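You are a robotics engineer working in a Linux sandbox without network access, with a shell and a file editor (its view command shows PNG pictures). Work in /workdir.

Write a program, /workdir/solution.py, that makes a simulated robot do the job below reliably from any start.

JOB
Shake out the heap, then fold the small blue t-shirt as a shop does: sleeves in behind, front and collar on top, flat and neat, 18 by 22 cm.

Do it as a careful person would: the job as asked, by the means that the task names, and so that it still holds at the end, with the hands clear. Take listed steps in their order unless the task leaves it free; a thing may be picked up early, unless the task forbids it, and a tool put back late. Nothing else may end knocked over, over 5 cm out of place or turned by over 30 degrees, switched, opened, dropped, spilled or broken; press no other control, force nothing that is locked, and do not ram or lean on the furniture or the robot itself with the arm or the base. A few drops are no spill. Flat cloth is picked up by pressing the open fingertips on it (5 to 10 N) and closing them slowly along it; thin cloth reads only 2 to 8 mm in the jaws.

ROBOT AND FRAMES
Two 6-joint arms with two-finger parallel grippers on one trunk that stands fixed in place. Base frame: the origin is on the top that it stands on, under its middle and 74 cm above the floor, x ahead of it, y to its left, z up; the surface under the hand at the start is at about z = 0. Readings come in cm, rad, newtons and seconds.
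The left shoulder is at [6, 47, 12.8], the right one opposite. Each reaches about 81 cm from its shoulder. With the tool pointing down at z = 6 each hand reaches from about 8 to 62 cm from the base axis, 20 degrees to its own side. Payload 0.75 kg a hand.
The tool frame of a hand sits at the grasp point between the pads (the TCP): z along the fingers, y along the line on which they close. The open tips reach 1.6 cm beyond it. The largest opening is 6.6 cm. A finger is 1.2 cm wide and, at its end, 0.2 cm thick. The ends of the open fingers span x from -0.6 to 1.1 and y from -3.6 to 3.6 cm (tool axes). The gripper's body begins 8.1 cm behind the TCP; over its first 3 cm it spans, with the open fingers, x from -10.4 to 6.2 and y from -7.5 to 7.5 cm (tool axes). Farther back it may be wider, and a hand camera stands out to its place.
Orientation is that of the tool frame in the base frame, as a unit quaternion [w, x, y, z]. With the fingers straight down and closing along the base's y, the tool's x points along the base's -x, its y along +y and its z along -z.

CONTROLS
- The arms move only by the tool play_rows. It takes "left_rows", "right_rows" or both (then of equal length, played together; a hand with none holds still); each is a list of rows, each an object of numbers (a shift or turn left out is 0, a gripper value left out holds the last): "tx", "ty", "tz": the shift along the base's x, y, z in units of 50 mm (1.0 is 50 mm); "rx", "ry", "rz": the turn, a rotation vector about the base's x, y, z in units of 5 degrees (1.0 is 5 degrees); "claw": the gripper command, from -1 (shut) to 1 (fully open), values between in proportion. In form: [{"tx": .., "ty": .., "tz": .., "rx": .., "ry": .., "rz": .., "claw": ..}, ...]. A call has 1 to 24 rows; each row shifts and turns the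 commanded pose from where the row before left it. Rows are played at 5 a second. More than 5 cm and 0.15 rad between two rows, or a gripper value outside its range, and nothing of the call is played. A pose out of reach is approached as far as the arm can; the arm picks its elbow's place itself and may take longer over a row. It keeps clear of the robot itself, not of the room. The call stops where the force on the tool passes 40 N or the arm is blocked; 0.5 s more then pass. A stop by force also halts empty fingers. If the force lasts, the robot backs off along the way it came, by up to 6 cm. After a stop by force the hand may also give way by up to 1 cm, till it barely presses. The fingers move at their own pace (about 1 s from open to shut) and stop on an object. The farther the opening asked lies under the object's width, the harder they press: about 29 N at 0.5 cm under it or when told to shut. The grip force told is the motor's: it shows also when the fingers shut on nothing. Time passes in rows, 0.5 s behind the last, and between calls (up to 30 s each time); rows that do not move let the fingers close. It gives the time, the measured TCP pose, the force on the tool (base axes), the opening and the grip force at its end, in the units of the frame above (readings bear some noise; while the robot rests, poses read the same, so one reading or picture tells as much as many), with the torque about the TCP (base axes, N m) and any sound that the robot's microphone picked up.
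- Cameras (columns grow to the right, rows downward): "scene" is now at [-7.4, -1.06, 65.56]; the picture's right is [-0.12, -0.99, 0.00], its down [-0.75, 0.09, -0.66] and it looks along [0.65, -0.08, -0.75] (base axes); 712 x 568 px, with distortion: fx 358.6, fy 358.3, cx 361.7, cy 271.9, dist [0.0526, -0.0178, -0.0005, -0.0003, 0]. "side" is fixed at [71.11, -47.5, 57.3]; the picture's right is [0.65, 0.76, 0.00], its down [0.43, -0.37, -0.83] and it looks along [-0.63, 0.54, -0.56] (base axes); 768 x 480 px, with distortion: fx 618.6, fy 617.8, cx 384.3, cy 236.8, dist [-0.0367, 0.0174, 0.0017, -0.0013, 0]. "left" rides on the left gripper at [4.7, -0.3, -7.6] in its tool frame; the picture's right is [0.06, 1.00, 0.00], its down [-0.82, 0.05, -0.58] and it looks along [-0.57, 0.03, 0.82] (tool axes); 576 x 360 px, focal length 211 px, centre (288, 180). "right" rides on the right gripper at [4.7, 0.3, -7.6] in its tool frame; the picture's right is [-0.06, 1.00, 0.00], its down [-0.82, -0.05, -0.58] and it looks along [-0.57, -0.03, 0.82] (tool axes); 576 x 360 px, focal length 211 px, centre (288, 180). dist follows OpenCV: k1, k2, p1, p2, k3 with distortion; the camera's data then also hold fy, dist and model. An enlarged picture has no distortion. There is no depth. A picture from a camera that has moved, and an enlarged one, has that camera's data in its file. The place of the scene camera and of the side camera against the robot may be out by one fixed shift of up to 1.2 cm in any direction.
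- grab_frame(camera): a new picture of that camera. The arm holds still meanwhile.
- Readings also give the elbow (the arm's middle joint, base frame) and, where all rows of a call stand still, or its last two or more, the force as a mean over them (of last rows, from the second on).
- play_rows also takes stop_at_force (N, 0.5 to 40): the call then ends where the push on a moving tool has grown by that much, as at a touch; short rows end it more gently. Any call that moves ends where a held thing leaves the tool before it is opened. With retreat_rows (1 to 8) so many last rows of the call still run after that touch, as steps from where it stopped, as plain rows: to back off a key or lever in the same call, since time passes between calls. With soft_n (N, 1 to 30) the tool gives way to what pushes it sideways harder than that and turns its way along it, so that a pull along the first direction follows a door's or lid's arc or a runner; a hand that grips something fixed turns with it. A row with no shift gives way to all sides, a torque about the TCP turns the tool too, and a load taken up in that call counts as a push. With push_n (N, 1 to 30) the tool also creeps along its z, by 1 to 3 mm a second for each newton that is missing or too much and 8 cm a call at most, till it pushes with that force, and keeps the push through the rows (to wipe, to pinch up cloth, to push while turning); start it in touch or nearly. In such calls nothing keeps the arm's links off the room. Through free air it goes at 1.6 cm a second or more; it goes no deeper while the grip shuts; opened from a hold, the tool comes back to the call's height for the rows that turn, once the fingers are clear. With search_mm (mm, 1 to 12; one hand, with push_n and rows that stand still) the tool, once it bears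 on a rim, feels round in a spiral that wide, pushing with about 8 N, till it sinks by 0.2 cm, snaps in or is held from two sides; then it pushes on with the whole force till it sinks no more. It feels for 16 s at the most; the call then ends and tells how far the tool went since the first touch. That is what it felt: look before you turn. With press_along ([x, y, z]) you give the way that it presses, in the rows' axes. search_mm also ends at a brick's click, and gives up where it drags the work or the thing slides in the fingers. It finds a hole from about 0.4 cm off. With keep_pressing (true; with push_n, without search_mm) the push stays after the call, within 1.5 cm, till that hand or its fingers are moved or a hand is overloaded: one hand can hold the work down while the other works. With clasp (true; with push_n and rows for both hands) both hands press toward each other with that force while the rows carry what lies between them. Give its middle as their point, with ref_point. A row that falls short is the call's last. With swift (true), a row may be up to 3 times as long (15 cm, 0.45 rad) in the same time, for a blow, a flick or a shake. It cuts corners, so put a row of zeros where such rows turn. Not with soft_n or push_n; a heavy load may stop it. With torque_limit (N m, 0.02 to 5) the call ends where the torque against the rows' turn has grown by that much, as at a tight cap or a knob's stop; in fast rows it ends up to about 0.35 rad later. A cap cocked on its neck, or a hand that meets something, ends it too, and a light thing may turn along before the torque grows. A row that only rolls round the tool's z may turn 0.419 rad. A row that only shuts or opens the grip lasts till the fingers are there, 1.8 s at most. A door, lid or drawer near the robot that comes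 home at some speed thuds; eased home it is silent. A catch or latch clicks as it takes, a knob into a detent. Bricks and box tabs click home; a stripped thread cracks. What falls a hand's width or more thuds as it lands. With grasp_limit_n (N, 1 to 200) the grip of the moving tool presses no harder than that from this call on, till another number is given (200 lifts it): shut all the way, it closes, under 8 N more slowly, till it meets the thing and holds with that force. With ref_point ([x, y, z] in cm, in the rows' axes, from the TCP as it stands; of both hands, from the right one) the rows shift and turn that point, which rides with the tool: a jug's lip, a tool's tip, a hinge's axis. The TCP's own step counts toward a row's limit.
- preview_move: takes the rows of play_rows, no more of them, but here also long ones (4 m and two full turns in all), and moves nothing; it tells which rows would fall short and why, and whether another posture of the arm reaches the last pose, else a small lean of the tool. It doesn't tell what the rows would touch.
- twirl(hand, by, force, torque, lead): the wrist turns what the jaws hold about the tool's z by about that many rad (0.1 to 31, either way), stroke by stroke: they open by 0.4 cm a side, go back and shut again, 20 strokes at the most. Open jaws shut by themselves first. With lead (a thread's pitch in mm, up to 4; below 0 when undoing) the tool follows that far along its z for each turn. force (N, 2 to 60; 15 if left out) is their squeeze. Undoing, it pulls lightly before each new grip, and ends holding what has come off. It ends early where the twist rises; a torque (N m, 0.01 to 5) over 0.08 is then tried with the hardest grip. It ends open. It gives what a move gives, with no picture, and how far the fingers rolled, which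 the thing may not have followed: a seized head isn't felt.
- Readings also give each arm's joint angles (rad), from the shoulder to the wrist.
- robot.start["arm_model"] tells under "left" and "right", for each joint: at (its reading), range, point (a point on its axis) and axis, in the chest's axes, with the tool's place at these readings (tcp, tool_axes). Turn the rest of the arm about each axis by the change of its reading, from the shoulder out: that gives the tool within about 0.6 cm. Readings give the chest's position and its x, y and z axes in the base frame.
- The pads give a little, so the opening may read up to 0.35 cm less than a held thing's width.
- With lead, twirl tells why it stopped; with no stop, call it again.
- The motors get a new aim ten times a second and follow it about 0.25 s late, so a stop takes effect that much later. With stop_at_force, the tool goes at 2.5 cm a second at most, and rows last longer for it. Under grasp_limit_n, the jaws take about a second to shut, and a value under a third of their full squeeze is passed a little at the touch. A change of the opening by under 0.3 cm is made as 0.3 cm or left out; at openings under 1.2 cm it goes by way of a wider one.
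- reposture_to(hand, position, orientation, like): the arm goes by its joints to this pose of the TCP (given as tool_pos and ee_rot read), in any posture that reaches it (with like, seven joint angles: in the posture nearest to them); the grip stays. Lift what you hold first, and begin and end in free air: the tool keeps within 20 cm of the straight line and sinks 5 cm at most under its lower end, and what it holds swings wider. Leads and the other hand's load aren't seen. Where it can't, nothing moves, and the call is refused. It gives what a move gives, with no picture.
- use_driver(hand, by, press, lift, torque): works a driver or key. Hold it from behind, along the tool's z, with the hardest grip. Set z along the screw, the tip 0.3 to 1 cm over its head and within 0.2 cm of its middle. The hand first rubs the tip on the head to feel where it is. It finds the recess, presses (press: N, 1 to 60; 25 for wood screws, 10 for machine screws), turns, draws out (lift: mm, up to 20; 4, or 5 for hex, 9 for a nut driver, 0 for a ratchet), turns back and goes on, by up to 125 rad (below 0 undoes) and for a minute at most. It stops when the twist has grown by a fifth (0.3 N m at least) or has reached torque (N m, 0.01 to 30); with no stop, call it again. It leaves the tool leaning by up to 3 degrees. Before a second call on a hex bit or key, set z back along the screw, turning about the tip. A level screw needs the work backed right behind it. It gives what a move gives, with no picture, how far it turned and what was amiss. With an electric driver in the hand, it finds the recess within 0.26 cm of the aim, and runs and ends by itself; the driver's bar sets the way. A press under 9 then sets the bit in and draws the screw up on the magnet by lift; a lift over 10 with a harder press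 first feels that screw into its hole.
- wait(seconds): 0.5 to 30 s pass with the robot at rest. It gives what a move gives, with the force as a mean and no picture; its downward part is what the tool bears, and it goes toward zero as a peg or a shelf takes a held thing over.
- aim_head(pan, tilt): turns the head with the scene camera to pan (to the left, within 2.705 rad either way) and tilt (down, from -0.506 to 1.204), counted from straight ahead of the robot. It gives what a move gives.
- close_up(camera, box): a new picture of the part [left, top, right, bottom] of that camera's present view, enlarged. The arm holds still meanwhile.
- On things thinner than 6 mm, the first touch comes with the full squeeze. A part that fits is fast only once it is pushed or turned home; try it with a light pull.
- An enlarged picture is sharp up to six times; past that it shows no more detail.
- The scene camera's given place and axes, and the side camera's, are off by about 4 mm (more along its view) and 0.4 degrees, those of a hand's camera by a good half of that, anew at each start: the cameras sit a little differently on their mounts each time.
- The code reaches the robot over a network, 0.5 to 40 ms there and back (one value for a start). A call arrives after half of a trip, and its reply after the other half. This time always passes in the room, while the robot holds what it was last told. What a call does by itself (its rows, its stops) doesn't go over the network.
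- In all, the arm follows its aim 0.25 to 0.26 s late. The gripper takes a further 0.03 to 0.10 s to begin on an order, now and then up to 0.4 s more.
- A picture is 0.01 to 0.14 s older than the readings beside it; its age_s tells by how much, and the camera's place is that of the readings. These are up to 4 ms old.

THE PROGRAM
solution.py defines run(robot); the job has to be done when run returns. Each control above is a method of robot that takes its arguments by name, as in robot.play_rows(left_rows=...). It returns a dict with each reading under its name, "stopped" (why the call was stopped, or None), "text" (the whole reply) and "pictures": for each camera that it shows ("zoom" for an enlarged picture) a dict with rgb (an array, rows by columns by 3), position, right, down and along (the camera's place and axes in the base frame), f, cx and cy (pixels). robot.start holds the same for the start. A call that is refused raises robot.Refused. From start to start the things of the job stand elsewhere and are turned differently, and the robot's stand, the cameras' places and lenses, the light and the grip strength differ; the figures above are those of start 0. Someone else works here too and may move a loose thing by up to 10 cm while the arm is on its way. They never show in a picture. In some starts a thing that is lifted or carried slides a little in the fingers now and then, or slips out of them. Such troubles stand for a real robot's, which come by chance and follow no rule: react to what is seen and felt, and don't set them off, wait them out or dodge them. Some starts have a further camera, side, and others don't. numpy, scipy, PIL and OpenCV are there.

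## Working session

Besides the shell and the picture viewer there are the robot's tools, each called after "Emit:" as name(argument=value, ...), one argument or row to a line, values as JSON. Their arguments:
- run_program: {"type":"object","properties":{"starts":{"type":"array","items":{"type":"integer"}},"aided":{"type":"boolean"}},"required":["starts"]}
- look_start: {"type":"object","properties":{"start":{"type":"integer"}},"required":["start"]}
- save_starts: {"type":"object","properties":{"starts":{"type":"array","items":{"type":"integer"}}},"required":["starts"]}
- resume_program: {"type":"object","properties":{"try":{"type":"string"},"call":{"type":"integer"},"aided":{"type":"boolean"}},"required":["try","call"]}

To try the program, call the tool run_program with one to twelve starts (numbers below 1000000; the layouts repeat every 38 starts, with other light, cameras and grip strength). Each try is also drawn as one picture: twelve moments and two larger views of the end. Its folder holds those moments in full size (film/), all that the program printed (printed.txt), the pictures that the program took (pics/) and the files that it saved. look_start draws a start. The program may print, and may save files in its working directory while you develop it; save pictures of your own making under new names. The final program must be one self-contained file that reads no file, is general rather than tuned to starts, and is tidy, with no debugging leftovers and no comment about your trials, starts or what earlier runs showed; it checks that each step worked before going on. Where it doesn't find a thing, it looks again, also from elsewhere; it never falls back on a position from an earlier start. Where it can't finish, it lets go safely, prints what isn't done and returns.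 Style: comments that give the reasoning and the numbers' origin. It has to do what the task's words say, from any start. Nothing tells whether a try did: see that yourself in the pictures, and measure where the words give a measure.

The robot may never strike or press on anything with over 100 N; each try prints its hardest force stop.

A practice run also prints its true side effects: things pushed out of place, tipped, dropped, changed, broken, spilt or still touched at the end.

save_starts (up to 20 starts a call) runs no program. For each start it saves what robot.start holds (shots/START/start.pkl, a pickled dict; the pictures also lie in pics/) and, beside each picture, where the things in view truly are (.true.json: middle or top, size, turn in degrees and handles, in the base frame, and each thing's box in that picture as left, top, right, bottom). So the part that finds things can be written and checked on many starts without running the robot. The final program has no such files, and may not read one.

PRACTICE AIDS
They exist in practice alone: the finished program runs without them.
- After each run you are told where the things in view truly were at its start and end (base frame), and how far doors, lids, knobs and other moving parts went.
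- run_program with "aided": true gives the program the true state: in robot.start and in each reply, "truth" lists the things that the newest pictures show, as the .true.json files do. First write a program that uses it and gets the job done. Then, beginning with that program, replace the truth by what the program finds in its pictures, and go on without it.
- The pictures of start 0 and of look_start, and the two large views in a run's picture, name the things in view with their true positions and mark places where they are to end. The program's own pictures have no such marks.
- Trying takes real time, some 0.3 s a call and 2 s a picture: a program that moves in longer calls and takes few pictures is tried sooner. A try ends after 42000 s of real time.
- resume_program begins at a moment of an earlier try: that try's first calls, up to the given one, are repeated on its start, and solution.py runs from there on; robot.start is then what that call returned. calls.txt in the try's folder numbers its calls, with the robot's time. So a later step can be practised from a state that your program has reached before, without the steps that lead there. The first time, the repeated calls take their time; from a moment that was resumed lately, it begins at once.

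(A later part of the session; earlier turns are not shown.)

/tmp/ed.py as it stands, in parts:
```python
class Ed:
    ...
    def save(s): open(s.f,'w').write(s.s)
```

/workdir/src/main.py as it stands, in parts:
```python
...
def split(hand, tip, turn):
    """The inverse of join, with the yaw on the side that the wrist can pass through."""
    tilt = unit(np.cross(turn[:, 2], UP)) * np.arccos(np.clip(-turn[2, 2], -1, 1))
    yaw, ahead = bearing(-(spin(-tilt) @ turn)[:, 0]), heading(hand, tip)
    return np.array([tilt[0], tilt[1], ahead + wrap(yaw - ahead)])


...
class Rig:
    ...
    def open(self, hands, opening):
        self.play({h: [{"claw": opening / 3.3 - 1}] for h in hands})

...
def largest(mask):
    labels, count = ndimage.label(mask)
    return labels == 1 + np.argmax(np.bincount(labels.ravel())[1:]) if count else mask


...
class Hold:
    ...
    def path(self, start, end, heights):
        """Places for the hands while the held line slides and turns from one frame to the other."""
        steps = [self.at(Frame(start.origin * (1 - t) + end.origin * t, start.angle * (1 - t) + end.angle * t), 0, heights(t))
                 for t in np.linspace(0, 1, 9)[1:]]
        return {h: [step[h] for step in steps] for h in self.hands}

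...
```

```bash
cd /workdir; sed -n 800,1200p src/main.py; cat src/variants.py; cat build.py; cat res.py
```

```text
    def choose_hem(self, mask):
        for frame, ends in hems(mask):
            if min(self.table.margin(np.array(ends))) < 0.5:
                continue
            for swap in (True, False) if area(self.view.fish) > 8 else (False, True):
                grips = self.hem_grips(frame, ends, swap)
                if abs(wrap(self.place.angle - frame.angle - np.pi * swap)) < 1.9 and self.rig.plan(grips)[1]:
                    return grips
        return None

    def choose_tips(self, mask):
        tips = [c for c in corners(mask) if self.table.margin(c.point + 2 * c.inward) > 1]
        worth = [40 * min(c.sharp, 0.27) + 0.5 * min([25] + [norm(c.point - p) for p in self.released]) for c in tips]
        pairs = sorted(((worth[i] + worth[j] + min(norm(a.point - b.point), 34), i, j) for i, a in enumerate(tips)
                        for j, b in enumerate(tips) if norm(a.point - b.point) > 13 and bearing(a.point - b.point) > 0), reverse=True)
        best = (-np.inf, None)
        for value, i, j in pairs[:12]:
            if value > best[0]:
                for a, b in ((i, j), (j, i))[:1 + (abs(unit(tips[i].point - tips[j].point)[1]) < 0.3)]:
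                    grips = {"left": tip_grip(tips[a], 2.0, 5.0), "right": tip_grip(tips[b], 2.0, 5.0)}
                    best = max(best, (value - 3 * self.rig.plan(grips)[0], grips), key=lambda b: b[0])
        if best[1] is None:
            singles = [(w - 3 * self.rig.plan({h: tip_grip(c, 2.0, 5.0)})[0], {h: tip_grip(c, 2.0, 5.0)}) for w, c in zip(worth, tips) for h in HANDS]
            best = max([best] + singles, key=lambda b: b[0])
        if best[1] is None:
            raise Mishap("no end of the shirt is in reach")
        return best[1]

    def shake_out(self, mask, frame):
        """Work from any two ends toward the hem's corners, and lay the shirt face down by these."""
        hem, age = self.choose_hem(mask), dict.fromkeys(HANDS, 0)
        if hem is None and frame:
            ends = [outermost(mask, frame.at(0, side * BODY / 2), side * frame.w - frame.u, 6) for side in (1, -1)]
            hem = self.hem_grips(frame, ends, swap=False)
        if hem is None:
            LOG("== tips")  #DEV
            self.pinch(self.choose_tips(mask), heap=True)
        for step in range(9):
            if self.rig.now["t"] > V.get("tmax", 600): return  #DEV
            if hem:
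                LOG("== hem")  #DEV
                if any(self.rig.holds(h) for h in HANDS):
                    self.rig.open(HANDS, 3.0)
                self.pinch(hem)
                age = dict.fromkeys(HANDS, 0)
            hold, hang = self.hang_up(20 if hem else 28, shake=bool(hem) or step == 0)
            if hem and hold.span > BODY - 7 and hang.length > LENGTH - 8.5:
                if hang.fish > 8:
                    return self.fling(hold)
                hem = self.turn_round(hold)
                continue
            self.lay_out(hold, hang)
            mask = self.look()
            zoom(self)  #DEV
            hem = self.choose_hem(mask)
            if hem is None:
                age = self.regrasp(mask, age)

    # -- folding

    def squared(self, frame, sides):
        """The frame laid along the cloth's edges on these sides, from its hem, midway between its edges."""
        points = GRID[self.view.cloth]
        for _ in range(2):
            us, ws = frame.of(points)
            hem = np.percentile(us, 1)
            frame = Frame(frame.at(hem, np.median(ws[us < hem + 20])), frame.angle)
            lines = {s: edge_line(self.shot, frame, s, 3, last) for s, last in sides.items()}
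            if any(line is None for line in lines.values()):
                raise Mishap("the shirt's edges are hidden")
            frame = Frame(frame.origin, frame.angle + np.mean([line[1] for line in lines.values()]))
        us, ws = frame.of(points)
        low = (us > 4) & (us < 20)
        left, right = (edge_line(self.shot, frame, s, 3, 21) for s in (1, -1))
        if left is None or right is None:
            raise Mishap("the shirt's edges are hidden")
        left, right = left @ [1, 12], right @ [1, 12]
        hem = np.median([us[abs(ws - w) < 0.5].min(initial=9) for w in np.linspace(right + 2, left - 2, 9)])
        return Frame(frame.at(hem, (left + right) / 2), frame.angle), left - right, us.max() - hem

    def depth(self, frame):
        """How far from the hem the folded sides are borne by the table."""
        us = np.arange(10, 60, 0.2)
        return us[np.minimum(*[self.table.margin(frame.at(us, w)) for w in (8, -8)]) > 0].max(initial=10)

    def spread(self, mask):
        """(the frame of a shirt whose lower body lies flat at its place, or None; whether all of it is fit to fold)."""
        try:
            frame, width, length = self.squared(self.place, {1: 21, -1: 21})
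        except Mishap:
            return None, False
        us, ws = mesh(np.arange(2, 39, 0.5), np.arange(-14, 14.1, 0.5))
        body = covers(mask, frame.at(us, ws)) | (self.table.margin(frame.at(us, ws)) < 1)
        low, high = body[us < 20].mean(), body[(us > 20) & (us < 40.5 - 0.5 * abs(ws))].mean()
        sleeves = [(side * frame.of(GRID[mask])[1]).max() for side in (1, -1)]
        LOG("spread?", frame.origin, np.degrees(frame.angle), "width", width, "length", length, "low", low, "high", high, "sleeves", np.array(sleeves))  #DEV
        if not (BODY - 3.5 < width < BODY + 2 and low > 0.97 and length > min(33, self.depth(frame) - 2)):
            return None, False
        there = abs(frame.angle - self.place.angle) < 0.25 and norm(frame.origin - self.place.origin) < 6
        whole = length > min(LENGTH - 3.5, self.depth(frame) - 1) and high > 0.95
        for side, reach in zip((1, -1), sleeves):
            for u, w in ((29, 17.8), (33, 21.5))[:1 + (self.flings < 3)]:
                whole &= reach > w or self.table.margin(frame.at(u, side * (w + 1))) < 1
        return frame, there and whole and area(self.view.fish) < 3 and self.mishaps < 2

    def fold_side(self, frame, side, first):
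        """Fold one side with its sleeve onto the back."""
        rig, mask = self.rig, self.view.cloth
        O = V.get("sides", [{}, {}])[side < 0]  #DEV
        frame, width, length = self.squared(frame, {1: 21, -1: 21} if first else {-side: 36})
        other = edge_line(self.shot, frame, -side, 1, 21 if first else 36)
        out, near, far = side * frame.w, HAND[-side], HAND[side]
        wide = np.array([WIDE - 1.4, 0.055])
        goal = wide / 2 if first else wide + side * other
        seam = edge_line(self.shot, frame, side, 1, 12)
        corner = outermost(mask, frame.at(0, side * width / 2), out - frame.u, 6)
        on_table = mask & (self.table.margin(GRID) > 0.8)
        cuff = outermost(on_table, frame.at(min(32, self.depth(frame)), side * (width / 2 + 4)), out + 0.15 * frame.u, 9)
        for up in (2.0, 3.0, 4.0, 5.0, 6.0):
            u = frame.of(corner)[0] + up
            edge = corner + up * frame.u if seam is None else frame.at(u, seam @ [1, u])
            grips = {near: edge_grip(edge, -out, O.get("d", 2.0), 0.3 * frame.u - out),
                     far: edge_grip(cuff - 0.5 * frame.u, -out, O.get("d", 2.0) + 0.7, -out)}
            if rig.plan(grips)[1]:
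                break
        held = self.pinch(grips)
        if not held:
            raise Mishap("the side was not caught")
        arcs, wishes = {}, {}
        for h, height, onward in ((near, O.get("z", 1.8), 0.0), (far, 2.4, 0.9)):
            u, w = frame.of(held[h].point)
            end = frame.at(u + onward, side * (2 * goal @ [1, u] - side * w + 0.9), height) + held[h].offset
            arcs[h] = arch(rig.tip(h), end, 0.38)
            wishes[h] = spin(side * O.get("lean", 0.5) * (h == near) * frame.u) @ join(split(h, rig.tip(h), rig.turn(h)) * UP)
        ends = {h: arcs[h][-1] for h in HANDS}
        rig.move(Leg(3.0, {h: arcs[h] + 0.8 * UP for h in HANDS}, plan_carry(ends, wishes), SHUT))
        if not all(rig.holds(h) for h in HANDS):
            raise Mishap("the side slipped out of the fingers")
        for _ in range(2):
            fold = edge_line(rig.picture(), frame, side, 24, 38)
            spare = 0 if fold is None else (side * fold - goal) @ [1, 31]
            LOG("fold", fold, "goal", goal, "spare", spare)  #DEV
            ends[far] = level(rig.tip(far) - out * np.clip(1.8 * spare, 0, 6), ends[far][2])
            rig.move(Leg(1.5, ends))
            if spare < 1:
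                break
        self.let_go({near: -3 * out} if O.get("sweep") else None)
        self.look()
        frame, width, length = self.squared(frame, {side: 36} if first else {1: 36, -1: 36})
        LOG("side done: width", width, "length", length, "lines", edge_line(self.shot, frame, 1, 1, 36), edge_line(self.shot, frame, -1, 1, 36))  #DEV
        return frame

    def haul_in(self, frame, width, travel):
        """Draw shoulders that hang over the table's edge onto the table; the slack lies in a pleat."""
        rig, u = self.rig, min(self.depth(frame) - 3.2, max(1.5 * travel + 4, 16))
        grips = {h: Grip(frame.at(u, SIDE[h] * (width / 2 - 1.3)), frame.angle, -SIDE[h] * frame.w, 3.8, np.zeros(3), 0.0) for h in HANDS}
        if not self.pinch(grips):
            raise Mishap("the sides were not caught")
        rig.move(Leg(3.0, {h: arch(rig.tip(h), rig.tip(h) - travel * frame.u + 2.5 * UP, 0.2) for h in HANDS}, None, SHUT))
        self.let_go()
        self.look()
        zoom(self)  #DEV

    def fold_across(self, frame):
        """Carry the shoulders over onto the hem, which turns the front and the collar up."""
        rig = self.rig
        frame, width, length = self.squared(frame, {1: 36, -1: 36})
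        slack, overhang = 0, LENGTH - 2.5 - self.depth(frame)
        if overhang > 0.5:
            self.haul_in(frame, width, overhang + 4)
            length = frame.of(GRID[self.view.cloth])[0].max()
            slack = LENGTH - 0.5 - length
        mask, grips = self.view.cloth, {}
        for h in HANDS:
            out = SIDE[h] * frame.w
            corner = outermost(mask, frame.at(length - 3, SIDE[h] * width / 2), frame.u + 1.4 * out, 7) - 1.2 * out
            corner -= max(-self.table.margin(corner), 0) * frame.u
            grips[h] = edge_grip(corner, -frame.u, V.get("deep", 3.4), -frame.u - 0.5 * out)
        held = self.pinch(grips)
        if not held:
            raise Mishap("the shoulders were not caught")
        ahead = frame.origin @ frame.u
        pull = slack + np.clip(min(14.5 - ahead, self.depth(frame) - 21.5), 0, 6)
        line = np.mean([frame.of(held[h].point)[0] for h in HANDS])
        travel = 2 * (LONG + 2.9 - (length - line))
        starts, arcs = {}, {}
        for h in HANDS:
            u, w = frame.of(held[h].point)
            starts[h] = rig.tip(h) + pull * frame.u + (1.5 + 0.15 * slack) * UP
            end = frame.at(u - travel + pull, w + 0.6 * SIDE[h], V.get("drop", 2.0)) + held[h].offset
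            arcs[h] = arch(starts[h], end, V.get("over", 0.7) / 2)
        LOG("across: length", length, "line", line, "travel", travel, "pull", pull, "hem", frame.origin)  #DEV
        wishes = {h: spin(-V.get("endlean", 0.5) * frame.w) @ rig.turn(h) for h in HANDS}
        rig.move(Leg(3.0, starts, None, SHUT), Leg(3.5, arcs, plan_carry({h: arcs[h][-1] for h in HANDS}, wishes)))
        rig.picture()  #DEV
        if not all(rig.holds(h) for h in HANDS):
            raise Mishap("a shoulder slipped out of the fingers")
        self.let_go()
        return frame

    def neat(self, frame):
        self.look()
        view = see(self.shot, GRID + 1.5 * UP)
        points = GRID[view.cloth]
        sizes = [np.ptp(np.percentile(Frame(frame.origin, frame.angle + a).of(points), [0.5, 99.5], axis=1), axis=0) / 0.99
                 for a in np.radians(np.arange(-20, 21, 2))]
        length, width = min(sizes, key=np.prod)
        LOG("RESULT", width, length, "fill", area(view.cloth) / width / length, "fish", area(view.fish), "post", norm(points).min())  #DEV
        if "side" in self.rig.robot.start["pictures"]: self.rig.robot.grab_frame(camera="side")  #DEV
        zoom(self)  #DEV
        if V.get("pat"): self.pat(frame, points)  #DEV
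        ease = 1 + 0.3 * self.folds
        self.folds, self.flings = self.folds + 1, 0
        checks = {f"it measures {width:.1f} by {length:.1f} cm": max(abs(width - WIDE), abs(length - LONG)) < 1.5 * ease,
                  "its outline is not square": area(view.cloth) / width / length > 1 - 0.08 * ease,
                  "its front is not on top": area(view.fish) > 15,
                  "it touches the post": norm(points).min() > 5.5}
        return [flaw for flaw, passed in checks.items() if not passed]

    def pat(self, frame, points):  #DEV
        rig = self.rig  #DEV
        us, ws = frame.of(points); far, mid = np.percentile(us, 99), np.median(ws)  #DEV
        for back, aside in ((2.5, 5.5), (11, 6)):  #DEV
            grips = {h: Grip(frame.at(far - back, mid + SIDE[h] * aside), frame.angle, frame.u, 3.0, np.zeros(3), 0.0) for h in HANDS}  #DEV
            turns = rig.plan(grips)[1]  #DEV
            if turns is None: LOG("no pat"); continue  #DEV
            at = lambda z: {h: level(g.point, z) for h, g in grips.items()}  #DEV
            rig.move(Leg(FREE, at(8), turns, dict.fromkeys(HANDS, 3.0)), Leg(2.5, at(1.8)))  #DEV
            rig.play({h: [{"tz": 0}] * 6 for h in HANDS}, push_n=8, press_along=[0, 0, -1])  #DEV
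            rig.move(Leg(3, {h: rig.tip(h) + 8 * UP for h in HANDS}))  #DEV
            rig.picture(); LOG("PATTED")  #DEV
        self.park(); self.look(); LOG("PATTED")  #DEV
        if "side" in self.rig.robot.start["pictures"]: self.rig.robot.grab_frame(camera="side")  #DEV

    def do(self):
        """Work till the shirt is folded or the time is up; what is still amiss."""
        self.survey()
        flaws = ["it is not shaken out"]
        for _ in range(V.get("rounds", 40)):
            try:
                mask = self.look()
                zoom(self)  #DEV
                frame, ready = self.spread(mask)
                if self.rig.now["t"] > V.get("tmax", 600) + 40 * ready:
                    break
                flaws = ["it is not folded"]
                if not ready:
                    self.shake_out(mask, frame)
                    self.let_go()
                    continue
                LOG("== fold")  #DEV
                frame = self.fold_side(frame, 1, True)
                zoom(self)  #DEV
                frame = self.fold_side(frame, -1, False)
                zoom(self)  #DEV
                flaws = self.neat(self.fold_across(frame))
                LOG("FLAWS", flaws)  #DEV
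                if not flaws or self.rig.now["t"] > V.get("redo", 450):
                    break
            except Mishap as mishap:
                LOG("MISHAP", mishap)  #DEV
                self.mishaps += 1
                self.let_go()
        return flaws


def zoom(job):  #DEV
    uv = project(job.shot, GRID[job.view.cloth]); lo, hi = uv.min(0) - 15, uv.max(0) + 15  #DEV
    job.rig.robot.close_up(camera="scene", box=[float(max(lo[0], 0)), float(max(lo[1], 0)), float(min(hi[0], 711)), float(min(hi[1], 567))]); job.rig.n += 1  #DEV
def run(robot):
    exec(VARIANTS, globals(), {"robot": robot})  #DEV
    job = Job(robot)
    try:  #DEV
        job.do()
    except Exception:  #DEV
        import traceback; LOG(traceback.format_exc())  #DEV
rng = np.random.default_rng(int(np.asarray(robot.start["pictures"]["scene"]["rgb"], np.int64).sum()) % 100000)
pick = lambda *a, rng=rng: a[int(rng.integers(len(a)))]
V.update(lean=0.65, hem=2.0, sweep=pick(0, 1), sides=[dict(d=2.0, lean=0.6, sweep=1)] * 2,
         deep=3.0, over=pick(0.4, 0.55), endlean=0.7, pat=pick(0, 1), tmax=190, redo=140, rounds=14)
LOG("V", V)
"""build.py [final]: src/main.py (+ src/variants.py) -> solution.py"""
import sys
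s=open('/workdir/src/main.py').read()
if len(sys.argv)>1:
    s=''.join(l for l in s.splitlines(True) if not l.rstrip().endswith('#DEV'))
else:
    s+='\nVARIANTS = '+repr(open('/workdir/src/variants.py').read())+'\n'
open('/workdir/solution.py','w').write(s)
import sys,glob,re,ast,numpy as np
for run in sorted(glob.glob(f'runs/{sys.argv[1]}_start*')):
    L=open(run+'/log.txt').read().split('\n')
    print('==',run.split('start')[1],' '.join(re.findall(r"'(?:sweep|over|pat|[a-z]*X)': [\d.]+",re.sub(r"'sides': \[.*?\]",'',L[0]))).replace("'",""))
    tr=None
    for l in L:
        if ' pic scene [' in l: tr=ast.literal_eval([x for x in [l[l.index('[{'):]]][0]); tr=[t for t in tr if 'shirt' in t['name']]; tr=tr[0] if tr else None
        if l.startswith(('MISHAP','EMPTY','SLIP','TURN','Trace','FLAWS')): print('   ',l[:110])
        if l.startswith('     |') and 'stops so far' not in l: print('   ',l[5:150])
        if l.startswith('RESULT'):
            if tr: c=np.array(tr['corners'])[:,:2]; e=np.linalg.norm(c-np.roll(c,1,0),axis=1).round(1); print('   ',l,'| true',e.tolist(),'top',tr['top_z'])
            else: print('   ',l)
        if l.startswith('PATTED') and tr: print('    patted top',tr['top_z'])
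        if l.startswith('spread?') and ' low 1.0' in l or l.startswith('spread?') and ' low 0.9' in l: print('   ',l[8:130])
        m=re.search(r't=([\d.]+) rows=\d+ stop=(?!None)',l)
        if m: print('    STOP',l[:170])
```

```bash
cd /workdir; cp src/main.py src/main_012.py; cat t_col.py; cat tools.py; cat ed.py; cat fake.py; ls runs | tail -30; df -h . | tail -1
```

```text
import sys,glob,numpy as np,cv2
from PIL import Image
from scipy import ndimage
sys.path.insert(0,'src'); import main as M
rows=[]
for run in sorted(glob.glob('runs/0[01][890-2]_start*')):
    F=[];B=[];T=[]
    for p in sorted(glob.glob(run+'/pics/*_scene.png'))[1::2]:
        c=cv2.GaussianBlur(np.array(Image.open(p).convert('RGB')),(0,0),0.6).astype(float); r,g,b=np.moveaxis(c,-1,0)
        blue=M.largest(ndimage.binary_opening((b-r>0.2*b+4)&(b>g)&(g>r),iterations=2))
        if blue.sum()<1500: continue
        full=ndimage.binary_fill_holes(blue); hole=ndimage.binary_erosion(full&~blue,iterations=2)&(r>b+20)&(b>0.75*g)
        core=ndimage.binary_erosion(blue,iterations=3)
        B.append(np.percentile(((b-r)/b)[core],3))
        if hole.sum()>30: F.append([np.median(((r-g)/r)[hole]),np.median((b/g)[hole]),np.median(r[hole])/b[core].mean()])
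        t=c[400:470,250:470].reshape(-1,3); t=t[(t[:,0]>t[:,2]+10)&(t[:,0]>60)]
        if len(t)>500: T.append([np.percentile((t[:,0]-t[:,1])/t[:,0],99),np.percentile(t[:,2]/t[:,1],99)])
    if F: F=np.array(F); rows.append([F[:,0].min(),F[:,1].min(),F[:,2].min(),min(B),*np.median(T,0)]); 
rows=np.array(rows); print(len(rows)); print('fish (r-g)/r, b/g, r/blue | blue (b-r)/b | table (r-g)/r, b/g'); print(np.percentile(rows,[0,5,25,50,75,95,100],axis=0).round(2))
import json,glob,re,ast,numpy as np,cv2
from PIL import Image
from montage import montage
from geo import project
def load(png):
    c=json.load(open(png[:-4]+'.json')); c['rgb']=np.array(Image.open(png).convert('RGB')); return c
def tv(cam,x0=5,x1=48,y0=-30,y1=30,res=0.0625,z=0.5,grid=5,marks=None):
    xs=np.arange(x1,x0,-res);ys=np.arange(y1,y0,-res)
    X,Y=np.meshgrid(xs,ys,indexing='ij')
    uv=project(cam,np.stack([X,Y,X*0+z],-1)).astype(np.float32)
    T=cv2.remap(np.ascontiguousarray(cam['rgb']),uv[...,0],uv[...,1],cv2.INTER_CUBIC)
    px=lambda p:(int(round((y1-p[1])/res)),int(round((x1-p[0])/res)))
    if grid:
        for x in np.arange(np.ceil(x0/grid)*grid,x1,grid):
            cv2.putText(T,str(int(x)),px((x,y1)),0,0.4,(0,0,0),1)
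            for y in np.arange(np.ceil(y0/grid)*grid,y1,grid): cv2.drawMarker(T,px((x,y)),(0,255,0),0,5)
        for y in np.arange(np.ceil(y0/grid)*grid,y1,grid): cv2.putText(T,str(int(y)),px((x0+.3,y)),0,0.4,(0,0,0),1)
    for k,p in enumerate(marks or []):
        cv2.circle(T,px(p),4,(255,255,0),1); cv2.putText(T,'HHSSN'[k%5],(px(p)[0]+5,px(p)[1]),0,0.5,(255,255,0),1)
    return T
def truths(run):
    out=[]
    for l in open(run+'/printed.txt'):
        if ' pic scene' in l: out.append(ast.literal_eval(l[l.index('[{'):])[0])
    return out
def pics(run,kind): return sorted(glob.glob(f'{run}/pics/*_{kind}.png'))
class Ed:
    def __init__(s,f='/workdir/src/main.py'): s.f=f; s.s=open(f).read()
    def rep(s,a,b,n=1):
        assert s.s.count(a)>=1,a
        s.s=s.s.replace(a,b) if n==0 else s.s.replace(a,b,n)
    def between(s,a,b,new):
        i=s.s.index(a); j=s.s.index(b,i); s.s=s.s[:i]+new+s.s[j:]
    def save(s): open(s.f,'w').write(s.s)
"""kinematic stand-in: replays recorded pictures; checks row limits, reach and clearances.
usage: fake.py FIRST_SCENE_PNG [later scene pngs ...]  (the world advances at each release)"""
import pickle, json, sys, os, numpy as np, cv2
from scipy.spatial.transform import Rotation as Rot
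sys.path.insert(0,'/workdir')
import solution as S
from tools import load
class Fake:
    class Refused(Exception): pass
    def __init__(s,worlds,hang):
        s.start=pickle.load(open(f'/workdir/shots/0/start.pkl','rb'))
        s.r={k:v for k,v in s.start.items() if k not in('pictures','truth')}; s.r['text']='t: 0'
        s.worlds=[load(w) for w in worlds]; s.k=0; s.carried=s.high=False; s.hang=[load(h) for h in hang]; s.nh=0
    def pose(s,h):
        R=Rot.from_quat(np.roll(s.r[h+'_ee_rot'],-1)).as_matrix(); return np.array(s.r[h+'_tool_pos'])+1.6*R[:,2],R
    def play_rows(s,left_rows=None,right_rows=None,swift=False,**k):
        rows={h:r for h,r in(('left',left_rows),('right',right_rows)) if r}; n=len(next(iter(rows.values())))
        assert all(len(r)==n<=24 for r in rows.values())
        worst=[0,99,99,99]; opened=False
        for i in range(n):
            for h in rows:
                w=rows[h][i]; p=np.array(s.r[h+'_tool_pos']);R=Rot.from_quat(np.roll(s.r[h+'_ee_rot'],-1))
                d=np.array([w.get(a,0) for a in('tx','ty','tz')])*5; v=np.radians(np.array([w.get(a,0) for a in('rx','ry','rz')])*5)
                f=3 if swift else 1
                assert np.linalg.norm(d)<=5*f and np.linalg.norm(v)<=.15*f,(d,v)
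                if 'claw' in w:
                    assert -1<=w['claw']<=1
                    opened|=s.r[h+'_gripper_width']<1 and w['claw']>-.9
                    s.r[h+'_gripper_width']=max(0.4,(w['claw']+1)*3.3)
                s.r[h+'_tool_pos']=(p+d).tolist(); s.r[h+'_ee_rot']=np.roll((Rot.from_rotvec(v)*R).as_quat(),1).tolist()
            B={h:S.spheres(h,*s.pose(h)) for h in S.HANDS}
            worst=[max(worst[0],*[S.posture(h,*s.pose(h))[0] for h in B]),min(worst[1],S.gap(B['left'],B['right'])),min(worst[2],*[S.gap(b,S.FIXTURES) for b in B.values()]),min(worst[3],*[(b[2:,2]-b[2:,3]).min() for b in B.values()])]
        if worst[0]>0.01 or min(worst[1:])<0.8: S.LOG('   !! strain %.2f arms %.1f post %.1f table %.1f'%tuple(worst),'t',s.r['t'])
        if any(s.r[h+'_gripper_width']<1 for h in rows) and n>6: s.carried=True
        if s.carried and (opened or s.high and s.pose('left')[0][2]<25): s.k=min(s.k+1,len(s.worlds)-1); s.carried=s.high=False
        s.high=s.pose('left')[0][2]>35
        s.r['t']=round(s.r['t']+.5+.2*n,1)
        return dict(s.r)
    def aim_head(s,**k): s.r['t']+=1; return dict(s.r)
    def wait(s,seconds): s.r['t']+=seconds; return dict(s.r)
    def grab_frame(s,camera):
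        W=s.worlds[s.k]
        if camera=='side': return {}
        if camera=='scene':
            if s.pose('left')[0][2]>35: s.nh+=1; return {'pictures':{camera:s.hang[min(s.nh,len(s.hang))-1]}}
            return {'pictures':{camera:W}}
        tip,R=s.pose(camera); g=1 if camera=='left' else -1
        c=dict(position=tip+R@[4.7,-.3*g,-9.2],right=R@[.06*g,1,0],down=R@[-.82,.05*g,-.58],along=R@[-.57,.03*g,.82],f=211,cx=288,cy=180)
        u,v=np.meshgrid(np.arange(576)-288,np.arange(360)-180); d=c['along']+u[...,None]/211*c['right']+v[...,None]/211*c['down']
        P=c['position']+d*((0.5-c['position'][2])/np.minimum(d[...,2],-1e-3))[...,None]
        c['rgb']=S.sample(W,P+[0.6,-0.4,0]); return {'pictures':{camera:c}}
    def close_up(s,camera,box): return {}
if __name__=='__main__':
    a=sys.argv[1:]; i=a.index('--') ; f=Fake(a[:i],a[i+1:]); os.chdir('/tmp')
    if os.path.exists('log.txt'): os.remove('log.txt')
    S.run(f)
010_start123
010_start125
010_start127
010_start128
010_start129
010_start141
011_start154
011_start156
011_start159
011_start161
011_start164
011_start168
011_start171
011_start175
011_start176
011_start180
011_start186
011_start188
012_start192
012_start193
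012_start198
012_start199
012_start203
012_start207
012_start212
012_start217
012_start219
012_start224
012_start227
012_start250
/dev/vda        252G  3.7G   78G   5% /
```

```bash
cd /workdir; cat folds.py; cat seq.py; cat hang.py; cat t_reach.py; cat runs/012_start219/printed.txt | head -30; ls runs/012_start219
```

```text
"""folds.py PRE starts: top views of the last 4 zooms"""
import sys,numpy as np,cv2
from tools import *
from PIL import Image
pre=sys.argv[1]; rows=[]
for s in sys.argv[2:]:
    run=f'runs/{pre}_start{s}'
    z=pics(run,'zoom')[-4:]
    ims=[tv(load(p),2,56,-28,26,0.115,0.5,5) for p in z]
    for im,p in zip(ims,z): cv2.putText(im,s+' '+p.split('/')[-1][:3],(300,18),0,0.6,(255,255,0),2)
    rows.append(np.hstack(ims))
Image.fromarray(np.vstack(rows)).save('v/folds.png')
"""seq.py RUNPREFIX starts... : one row per start with the top views at each look (zoom)"""
import sys,glob,re,numpy as np,cv2
from tools import *
from PIL import Image
pre=sys.argv[1]; rows=[]
for s in sys.argv[2:]:
    run=f'runs/{pre}_start{s}'
    z=pics(run,'zoom')[1:]
    ims=[tv(load(p),0,58,-30,26,0.25,0.5,10) for p in z]
    for im,p in zip(ims,z): cv2.putText(im,s+' '+p.split('/')[-1][:3],(140,14),0,0.5,(255,255,0),2)
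    rows+=[ims[i:i+9] for i in range(0,len(ims),9)]
n=max(len(r) for r in rows)
Image.fromarray(np.vstack([np.hstack(r+[r[0]*0]*(n-len(r))) for r in rows])).save('v/seq.png')
"""hang.py RUNPREFIX starts...: the last hanging picture of each hold, with the true landmarks' distance to the hands"""
import sys,glob,re,ast,numpy as np,cv2
from tools import *
from PIL import Image
pre=sys.argv[1]; rows=[]
for s in sys.argv[2:]:
    run=f'runs/{pre}_start{s}'; L=open(run+'/log.txt').read().split('\n'); ims=[]
    for i,l in enumerate(L):
        if l.startswith('hang') and not any(x.startswith('hang') for x in L[i+1:i+5]):
            k=int(re.match(r'  \[(\d+)\]',L[i-1]).group(1)); tr=ast.literal_eval(L[i-1][L[i-1].index('[{'):])[0]
            j=max(j for j in range(i) if 'rows=' in L[j]); tips=[ast.literal_eval(t) for t in re.findall(r'[LR] (\[.*?\])',L[j])]
            ws=re.findall(r' w([\d.]+)',L[j])
            marks=dict(zip(['H1','H2','C1','C2'],tr['own_corners'])); marks['N']=tr['neck']
            txt=[min((round(float(np.linalg.norm(np.array(p)-t))),n) for n,p in marks.items()) for t in tips]
            f=sorted(glob.glob(run+'/pics/*_scene.png'))
            n=sum(' pic scene' in x for x in L[:i])
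            f=[p for p in f if not p.endswith('000_scene.png')][n-1]
            im=np.array(Image.open(f).convert('RGB'))[0:480,110:610]; im=cv2.resize(im,None,fx=0.72,fy=0.72,interpolation=cv2.INTER_AREA)
            cv2.putText(im,f"{s} "+' '.join(f"{n}+{d}({w})" for (d,n),w in zip(txt,ws)),(5,338),0,0.55,(255,255,0),2); ims.append(im)
    rows.append(ims)
n=max(len(r) for r in rows)
Image.fromarray(np.vstack([np.hstack(r+[r[0]*0]*(n-len(r))) for r in rows])).save('v/hang.png')
import sys,numpy as np
sys.path.insert(0,'src'); import main as M
for x in (10,11.5,13):
  for y in (-13,-16,-19,-21,-23):
    r=[]
    for up in (2,3,4,5,6):
        fr=M.Frame((x,0),0); out=-fr.w
        g={'left':M.edge_grip(np.array([x+up,y,0.]),-out,2.0,0.3*fr.u-out),'right':M.edge_grip(np.array([x+33,y-8,0.]),-out,2.7,-out)}
        c,t=M.plan_pinch(g,M.FIXTURES)
        if t: r=(up,round(c,2),np.degrees(M.split('left',g['left'].point,t['left'])).round().tolist()); break
    print(x,y,r)
calls.txt
film
film.png
log.txt
pics
printed.txt
solution.py
```

```bash
cd /workdir; cat > t_col2.py <<'EOF'
import sys,glob,numpy as np,cv2
from PIL import Image
from scipy import ndimage
sys.path.insert(0,'src'); import main as M
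def run(c,new):
    r,g,b=np.moveaxis(c,-1,0)
    blue=ndimage.binary_opening((b-r>(0.22 if new else 0.3)*b+4)&(g>r)&(b>g))
    shirt=M.largest(ndimage.binary_closing(blue,iterations=2))
    hull=np.zeros(shirt.shape,np.uint8)
    if shirt.any(): cv2.fillConvexPoly(hull,cv2.convexHull(cv2.findNonZero(shirt.astype(np.uint8))),1)
    mb=b[shirt].sum()/max(shirt.sum(),1)
    if new: fish=ndimage.binary_opening((r-2*g+b>0.17*r)&(r>b+25)&(r>0.35*mb))&(hull>0)
    else: fish=ndimage.binary_opening((r>1.7*g+10)&(r>1.5*b)&(b>0.8*g)&(r>0.7*mb))&(hull>0)
    s2=ndimage.binary_fill_holes(M.largest(shirt|ndimage.binary_closing(shirt|fish,iterations=2)))
    return s2,fish&s2
out=[]
for rn in sorted(glob.glob('runs/0[01][890-2]_start*')):
    for p in sorted(glob.glob(rn+'/pics/*_scene.png'))[1::3]:
        c=cv2.GaussianBlur(np.array(Image.open(p).convert('RGB')),(0,0),0.6).astype(float)
        a,fa=run(c,0); b,fb=run(c,1)
        out.append((p,a.sum(),b.sum(),fa.sum(),fb.sum()))
import pickle; pickle.dump(out,open('/tmp/col2.pkl','wb'))
print(len(out))
A=np.array([o[1:] for o in out],float)
print('shirt ratio',np.percentile((A[:,1]+100)/(A[:,0]+100),[0,1,5,50,95,99,100]).round(2))
for o in sorted(out,key=lambda o:-(o[2]+100)/(o[1]+100))[:8]: print(o)
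print()
for o in sorted(out,key=lambda o:-(o[4]+20)/(o[3]+20))[:24]: print(o)
print()
for o in sorted(out,key=lambda o:(o[4]+20)/(o[3]+20))[:4]: print(o)
EOF
time python3 t_col2.py | sed 's/np.int64//g'
```

```text
489
shirt ratio [1.01 1.01 1.01 1.02 1.18 2.18 8.5 ]
('runs/012_start250/pics/210_scene.png', (172), (2213), (0), (0))
('runs/012_start250/pics/150_scene.png', (174), (2222), (0), (0))
('runs/012_start250/pics/240_scene.png', (179), (1954), (0), (0))
('runs/012_start250/pics/180_scene.png', (179), (1913), (0), (0))
('runs/012_start250/pics/224_scene.png', (318), (851), (0), (0))
('runs/012_start250/pics/194_scene.png', (323), (816), (0), (0))
('runs/012_start250/pics/164_scene.png', (247), (619), (0), (0))
('runs/011_start164/pics/080_scene.png', (11580), (18854), (0), (0))

('runs/010_start115/pics/048_scene.png', (33145), (42320), (0), (6489))
('runs/009_start100/pics/086_scene.png', (31162), (38342), (0), (4963))
('runs/009_start88/pics/073_scene.png', (29358), (36562), (0), (4288))
('runs/012_start250/pics/048_scene.png', (30148), (35706), (0), (4014))
('runs/012_start250/pics/100_scene.png', (13127), (19037), (0), (3901))
('runs/011_start176/pics/018_scene.png', (11434), (16037), (0), (3593))
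('runs/010_start120/pics/053_scene.png', (31177), (35659), (0), (3298))
('runs/010_start114/pics/046_scene.png', (19411), (23232), (0), (2667))
('runs/010_start120/pics/102_scene.png', (37626), (41621), (0), (2606))
('runs/012_start250/pics/016_scene.png', (11796), (14872), (0), (2065))
('runs/010_start114/pics/074_scene.png', (24011), (26819), (0), (1834))
('runs/010_start127/pics/082_scene.png', (24197), (26865), (0), (1570))
('runs/011_start188/pics/052_scene.png', (26641), (29251), (0), (1559))
('runs/010_start127/pics/096_scene.png', (18020), (22207), (8), (2153))
('runs/011_start168/pics/047_scene.png', (22935), (26537), (5), (1827))
('runs/009_start86/pics/078_scene.png', (18964), (21701), (5), (1646))
('runs/010_start119/pics/085_scene.png', (35724), (38157), (0), (1269))
('runs/012_start193/pics/035_scene.png', (22863), (24688), (0), (1133))
('runs/010_start119/pics/057_scene.png', (32428), (37244), (20), (2285))
('runs/010_start127/pics/033_scene.png', (15488), (18154), (10), (1657))
('runs/010_start129/pics/098_scene.png', (30122), (32104), (0), (1053))
('runs/009_start97/pics/099_scene.png', (16851), (18831), (0), (1021))
('runs/009_start88/pics/104_scene.png', (42729), (44563), (0), (918))
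('runs/011_start188/pics/018_scene.png', (10172), (11464), (0), (828))

('runs/008_start40/pics/003_scene.png', (7209), (7298), (0), (0))
('runs/008_start41/pics/003_scene.png', (3629), (3752), (0), (0))
('runs/008_start42/pics/003_scene.png', (8129), (8230), (0), (0))
('runs/008_start45/pics/003_scene.png', (5448), (5562), (0), (0))
real	1m21.349s
user	1m20.563s
sys	0m0.824s
```

```bash
cd /workdir; cat > t_col3.py <<'EOF'
import sys,numpy as np,cv2
from PIL import Image
src=open('t_col2.py').read().split('out=[]')[0]; exec(src)
ims=[]
for p in sys.argv[1:]:
    im=np.array(Image.open('runs/'+p+'_scene.png').convert('RGB')); c=cv2.GaussianBlur(im,(0,0),0.6).astype(float)
    s,f=run(c,1); o=im.copy()
    for m,col in((s,(255,255,0)),(f,(0,255,0))): cv2.drawContours(o,cv2.findContours(m.astype(np.uint8),cv2.RETR_LIST,cv2.CHAIN_APPROX_NONE)[0],-1,col,1)
    if f.any(): print(p,np.median(c[f],0),np.median(c[s&~f],0))
    ims.append(cv2.resize(o,None,fx=.66,fy=.66,interpolation=cv2.INTER_AREA))
while len(ims)%4: ims.append(ims[0]*0)
Image.fromarray(np.vstack([np.hstack(ims[i:i+4]) for i in range(0,len(ims),4)])).save('v/col.png')
EOF
python3 t_col3.py 010_start115/pics/048 009_start100/pics/086 009_start88/pics/073 012_start250/pics/048 011_start176/pics/018 010_start120/pics/053 010_start127/pics/082 012_start193/pics/035 010_start119/pics/085 012_start250/pics/210 011_start164/pics/080 011_start168/pics/047
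```

```text
010_start115/pics/048 [52. 29. 18.] [36. 55. 84.]
009_start100/pics/086 [45. 25. 15.] [36. 56. 86.]
009_start88/pics/073 [56. 32. 19.] [33. 55. 85.]
012_start250/pics/048 [64. 38. 27.] [ 53.  80. 124.]
011_start176/pics/018 [67. 39. 27.] [ 38.  60. 100.]
010_start120/pics/053 [48. 24. 13.] [33. 52. 79.]
010_start127/pics/082 [63. 37. 24.] [31. 51. 79.]
012_start193/pics/035 [76. 49. 35.] [30. 52. 86.]
010_start119/pics/085 [57. 32. 20.] [34. 56. 84.]
011_start168/pics/047 [46. 25. 14.] [32. 52. 78.]
```

View /workdir/v/col.png

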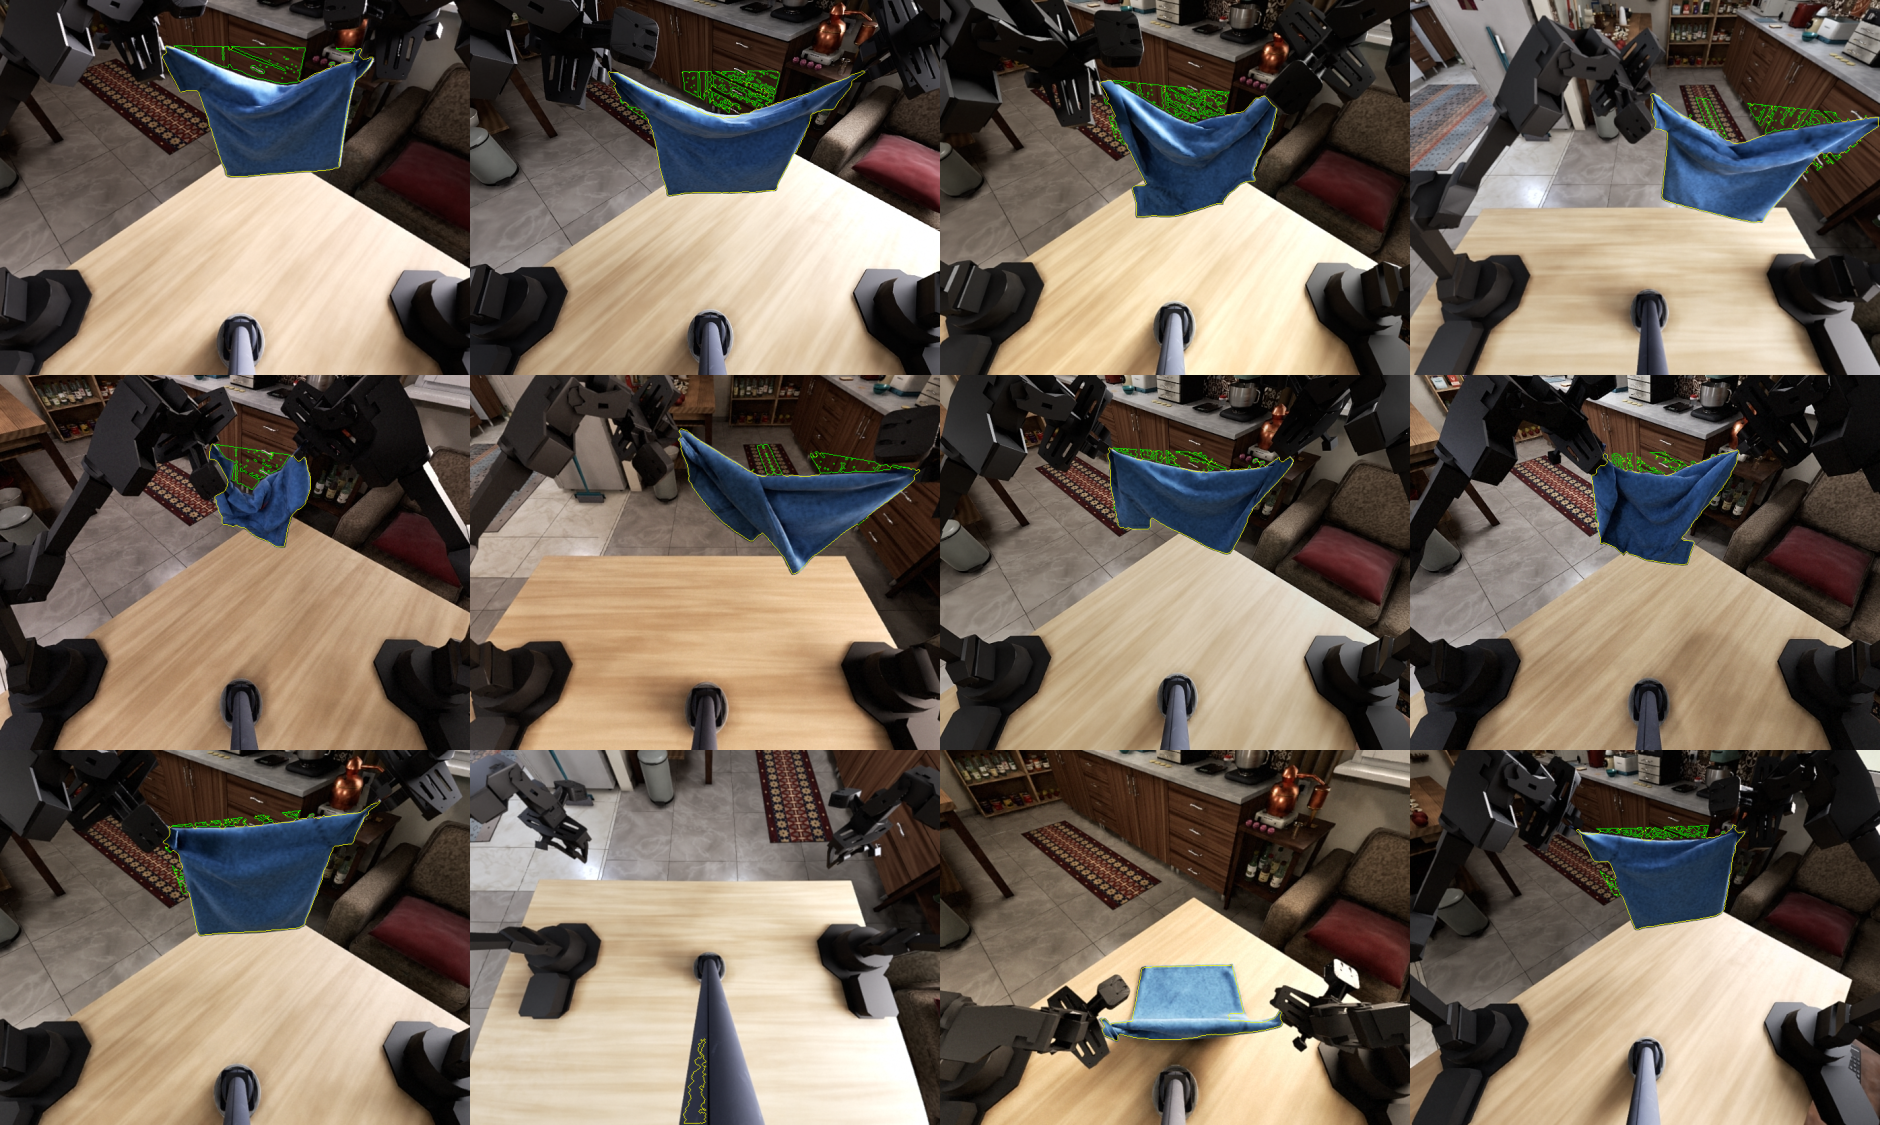

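```bash
cd /workdir; python3 - <<'EOF'
s=open('t_col2.py').read()
s=s.replace("(b-r>(0.22 if new else 0.3)*b+4)","(b-r>(np.minimum(0.3*b+4,42) if new else 0.3*b+4))")
s=s.replace("    if new: fish=ndimage.binary_opening((r-2*g+b>0.17*r)&(r>b+25)&(r>0.35*mb))&(hull>0)\n",
"""    if new:
        red=ndimage.binary_opening((r-2*g+b>0.17*r)&(r>b+25)&(b>0.8*g))&(hull>0)
        labels,count=ndimage.label(red)
        rings=ndimage.maximum_filter(labels,9)*~ndimage.maximum_filter(red,5)
        fish=red&(np.bincount(rings.ravel(),shirt.ravel()-0.55,count+1)>0)[labels]
""")
open('t_col2.py','w').write(s)
EOF
time python3 t_col2.py | sed 's/np.int64//g'
```

```text
489
shirt ratio [0.98 1.   1.   1.   1.03 1.1  1.62]
('runs/011_start164/pics/080_scene.png', (11580), (18868), (0), (0))
('runs/012_start199/pics/076_scene.png', (23013), (26607), (0), (0))
('runs/012_start217/pics/126_scene.png', (24176), (27649), (324), (657))
('runs/011_start164/pics/003_scene.png', (4660), (5225), (0), (0))
('runs/009_start80/pics/114_scene.png', (8083), (9037), (0), (0))
('runs/012_start217/pics/110_scene.png', (26120), (28604), (291), (643))
('runs/012_start199/pics/111_scene.png', (23800), (26024), (0), (0))
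('runs/009_start80/pics/031_scene.png', (5273), (5670), (0), (0))

('runs/012_start199/pics/030_scene.png', (20348), (20822), (0), (554))
('runs/012_start199/pics/128_scene.png', (25791), (26502), (0), (467))
('runs/012_start199/pics/058_scene.png', (27488), (28169), (0), (446))
('runs/010_start129/pics/024_scene.png', (16070), (16336), (0), (393))
('runs/012_start217/pics/058_scene.png', (27998), (28728), (5), (479))
('runs/012_start199/pics/094_scene.png', (24600), (25301), (0), (306))
('runs/012_start217/pics/030_scene.png', (19685), (20041), (20), (623))
('runs/012_start250/pics/016_scene.png', (11796), (12311), (0), (167))
('runs/010_start114/pics/074_scene.png', (24011), (24196), (0), (104))
('runs/010_start122/pics/073_scene.png', (11265), (11276), (0), (93))
('runs/012_start217/pics/094_scene.png', (27089), (27715), (124), (574))
('runs/012_start192/pics/029_scene.png', (23547), (23696), (77), (307))
('runs/009_start86/pics/078_scene.png', (18964), (19375), (5), (59))
('runs/011_start164/pics/017_scene.png', (11744), (11966), (0), (37))
('runs/012_start250/pics/022_scene.png', (8365), (8436), (0), (25))
('runs/012_start217/pics/110_scene.png', (26120), (28604), (291), (643))
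('runs/011_start188/pics/052_scene.png', (26641), (26736), (0), (20))
('runs/012_start217/pics/126_scene.png', (24176), (27649), (324), (657))
('runs/010_start114/pics/046_scene.png', (19411), (19474), (0), (19))
('runs/011_start188/pics/024_scene.png', (9059), (9081), (0), (19))
('runs/009_start88/pics/082_scene.png', (9237), (9411), (8), (28))
('runs/010_start119/pics/027_scene.png', (19407), (19522), (324), (554))
('runs/011_start154/pics/032_scene.png', (21301), (21472), (272), (439))
('runs/009_start93/pics/003_scene.png', (4765), (4766), (0), (11))

('runs/009_start94/pics/048_scene.png', (15715), (15895), (898), (0))
('runs/012_start207/pics/022_scene.png', (9824), (9651), (96), (0))
('runs/009_start77/pics/057_scene.png', (13362), (13352), (90), (0))
('runs/012_start219/pics/016_scene.png', (20028), (19939), (69), (0))
real	1m15.414s
user	1m15.222s
sys	0m0.791s
```

```bash
cd /workdir; python3 t_col3.py 010_start129/pics/024 012_start250/pics/016 010_start114/pics/074 010_start122/pics/073 009_start86/pics/078 011_start164/pics/017 009_start94/pics/048 012_start207/pics/022 009_start77/pics/057 012_start219/pics/016 012_start199/pics/076 012_start199/pics/030
```

```text
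010_start129/pics/024 [252. 171. 175.] [113. 166. 214.]
012_start250/pics/016 [88. 54. 48.] [ 47.  76. 121.]
010_start114/pics/074 [130.   83.   71.5] [ 44.  69. 105.]
010_start122/pics/073 [93. 32. 39.] [ 66. 101. 145.]
009_start86/pics/078 [81. 46. 42.] [30. 49. 73.]
011_start164/pics/017 [154.  93. 101.] [43. 66. 91.]
012_start199/pics/030 [238. 176. 178.] [138. 190. 231.]
```

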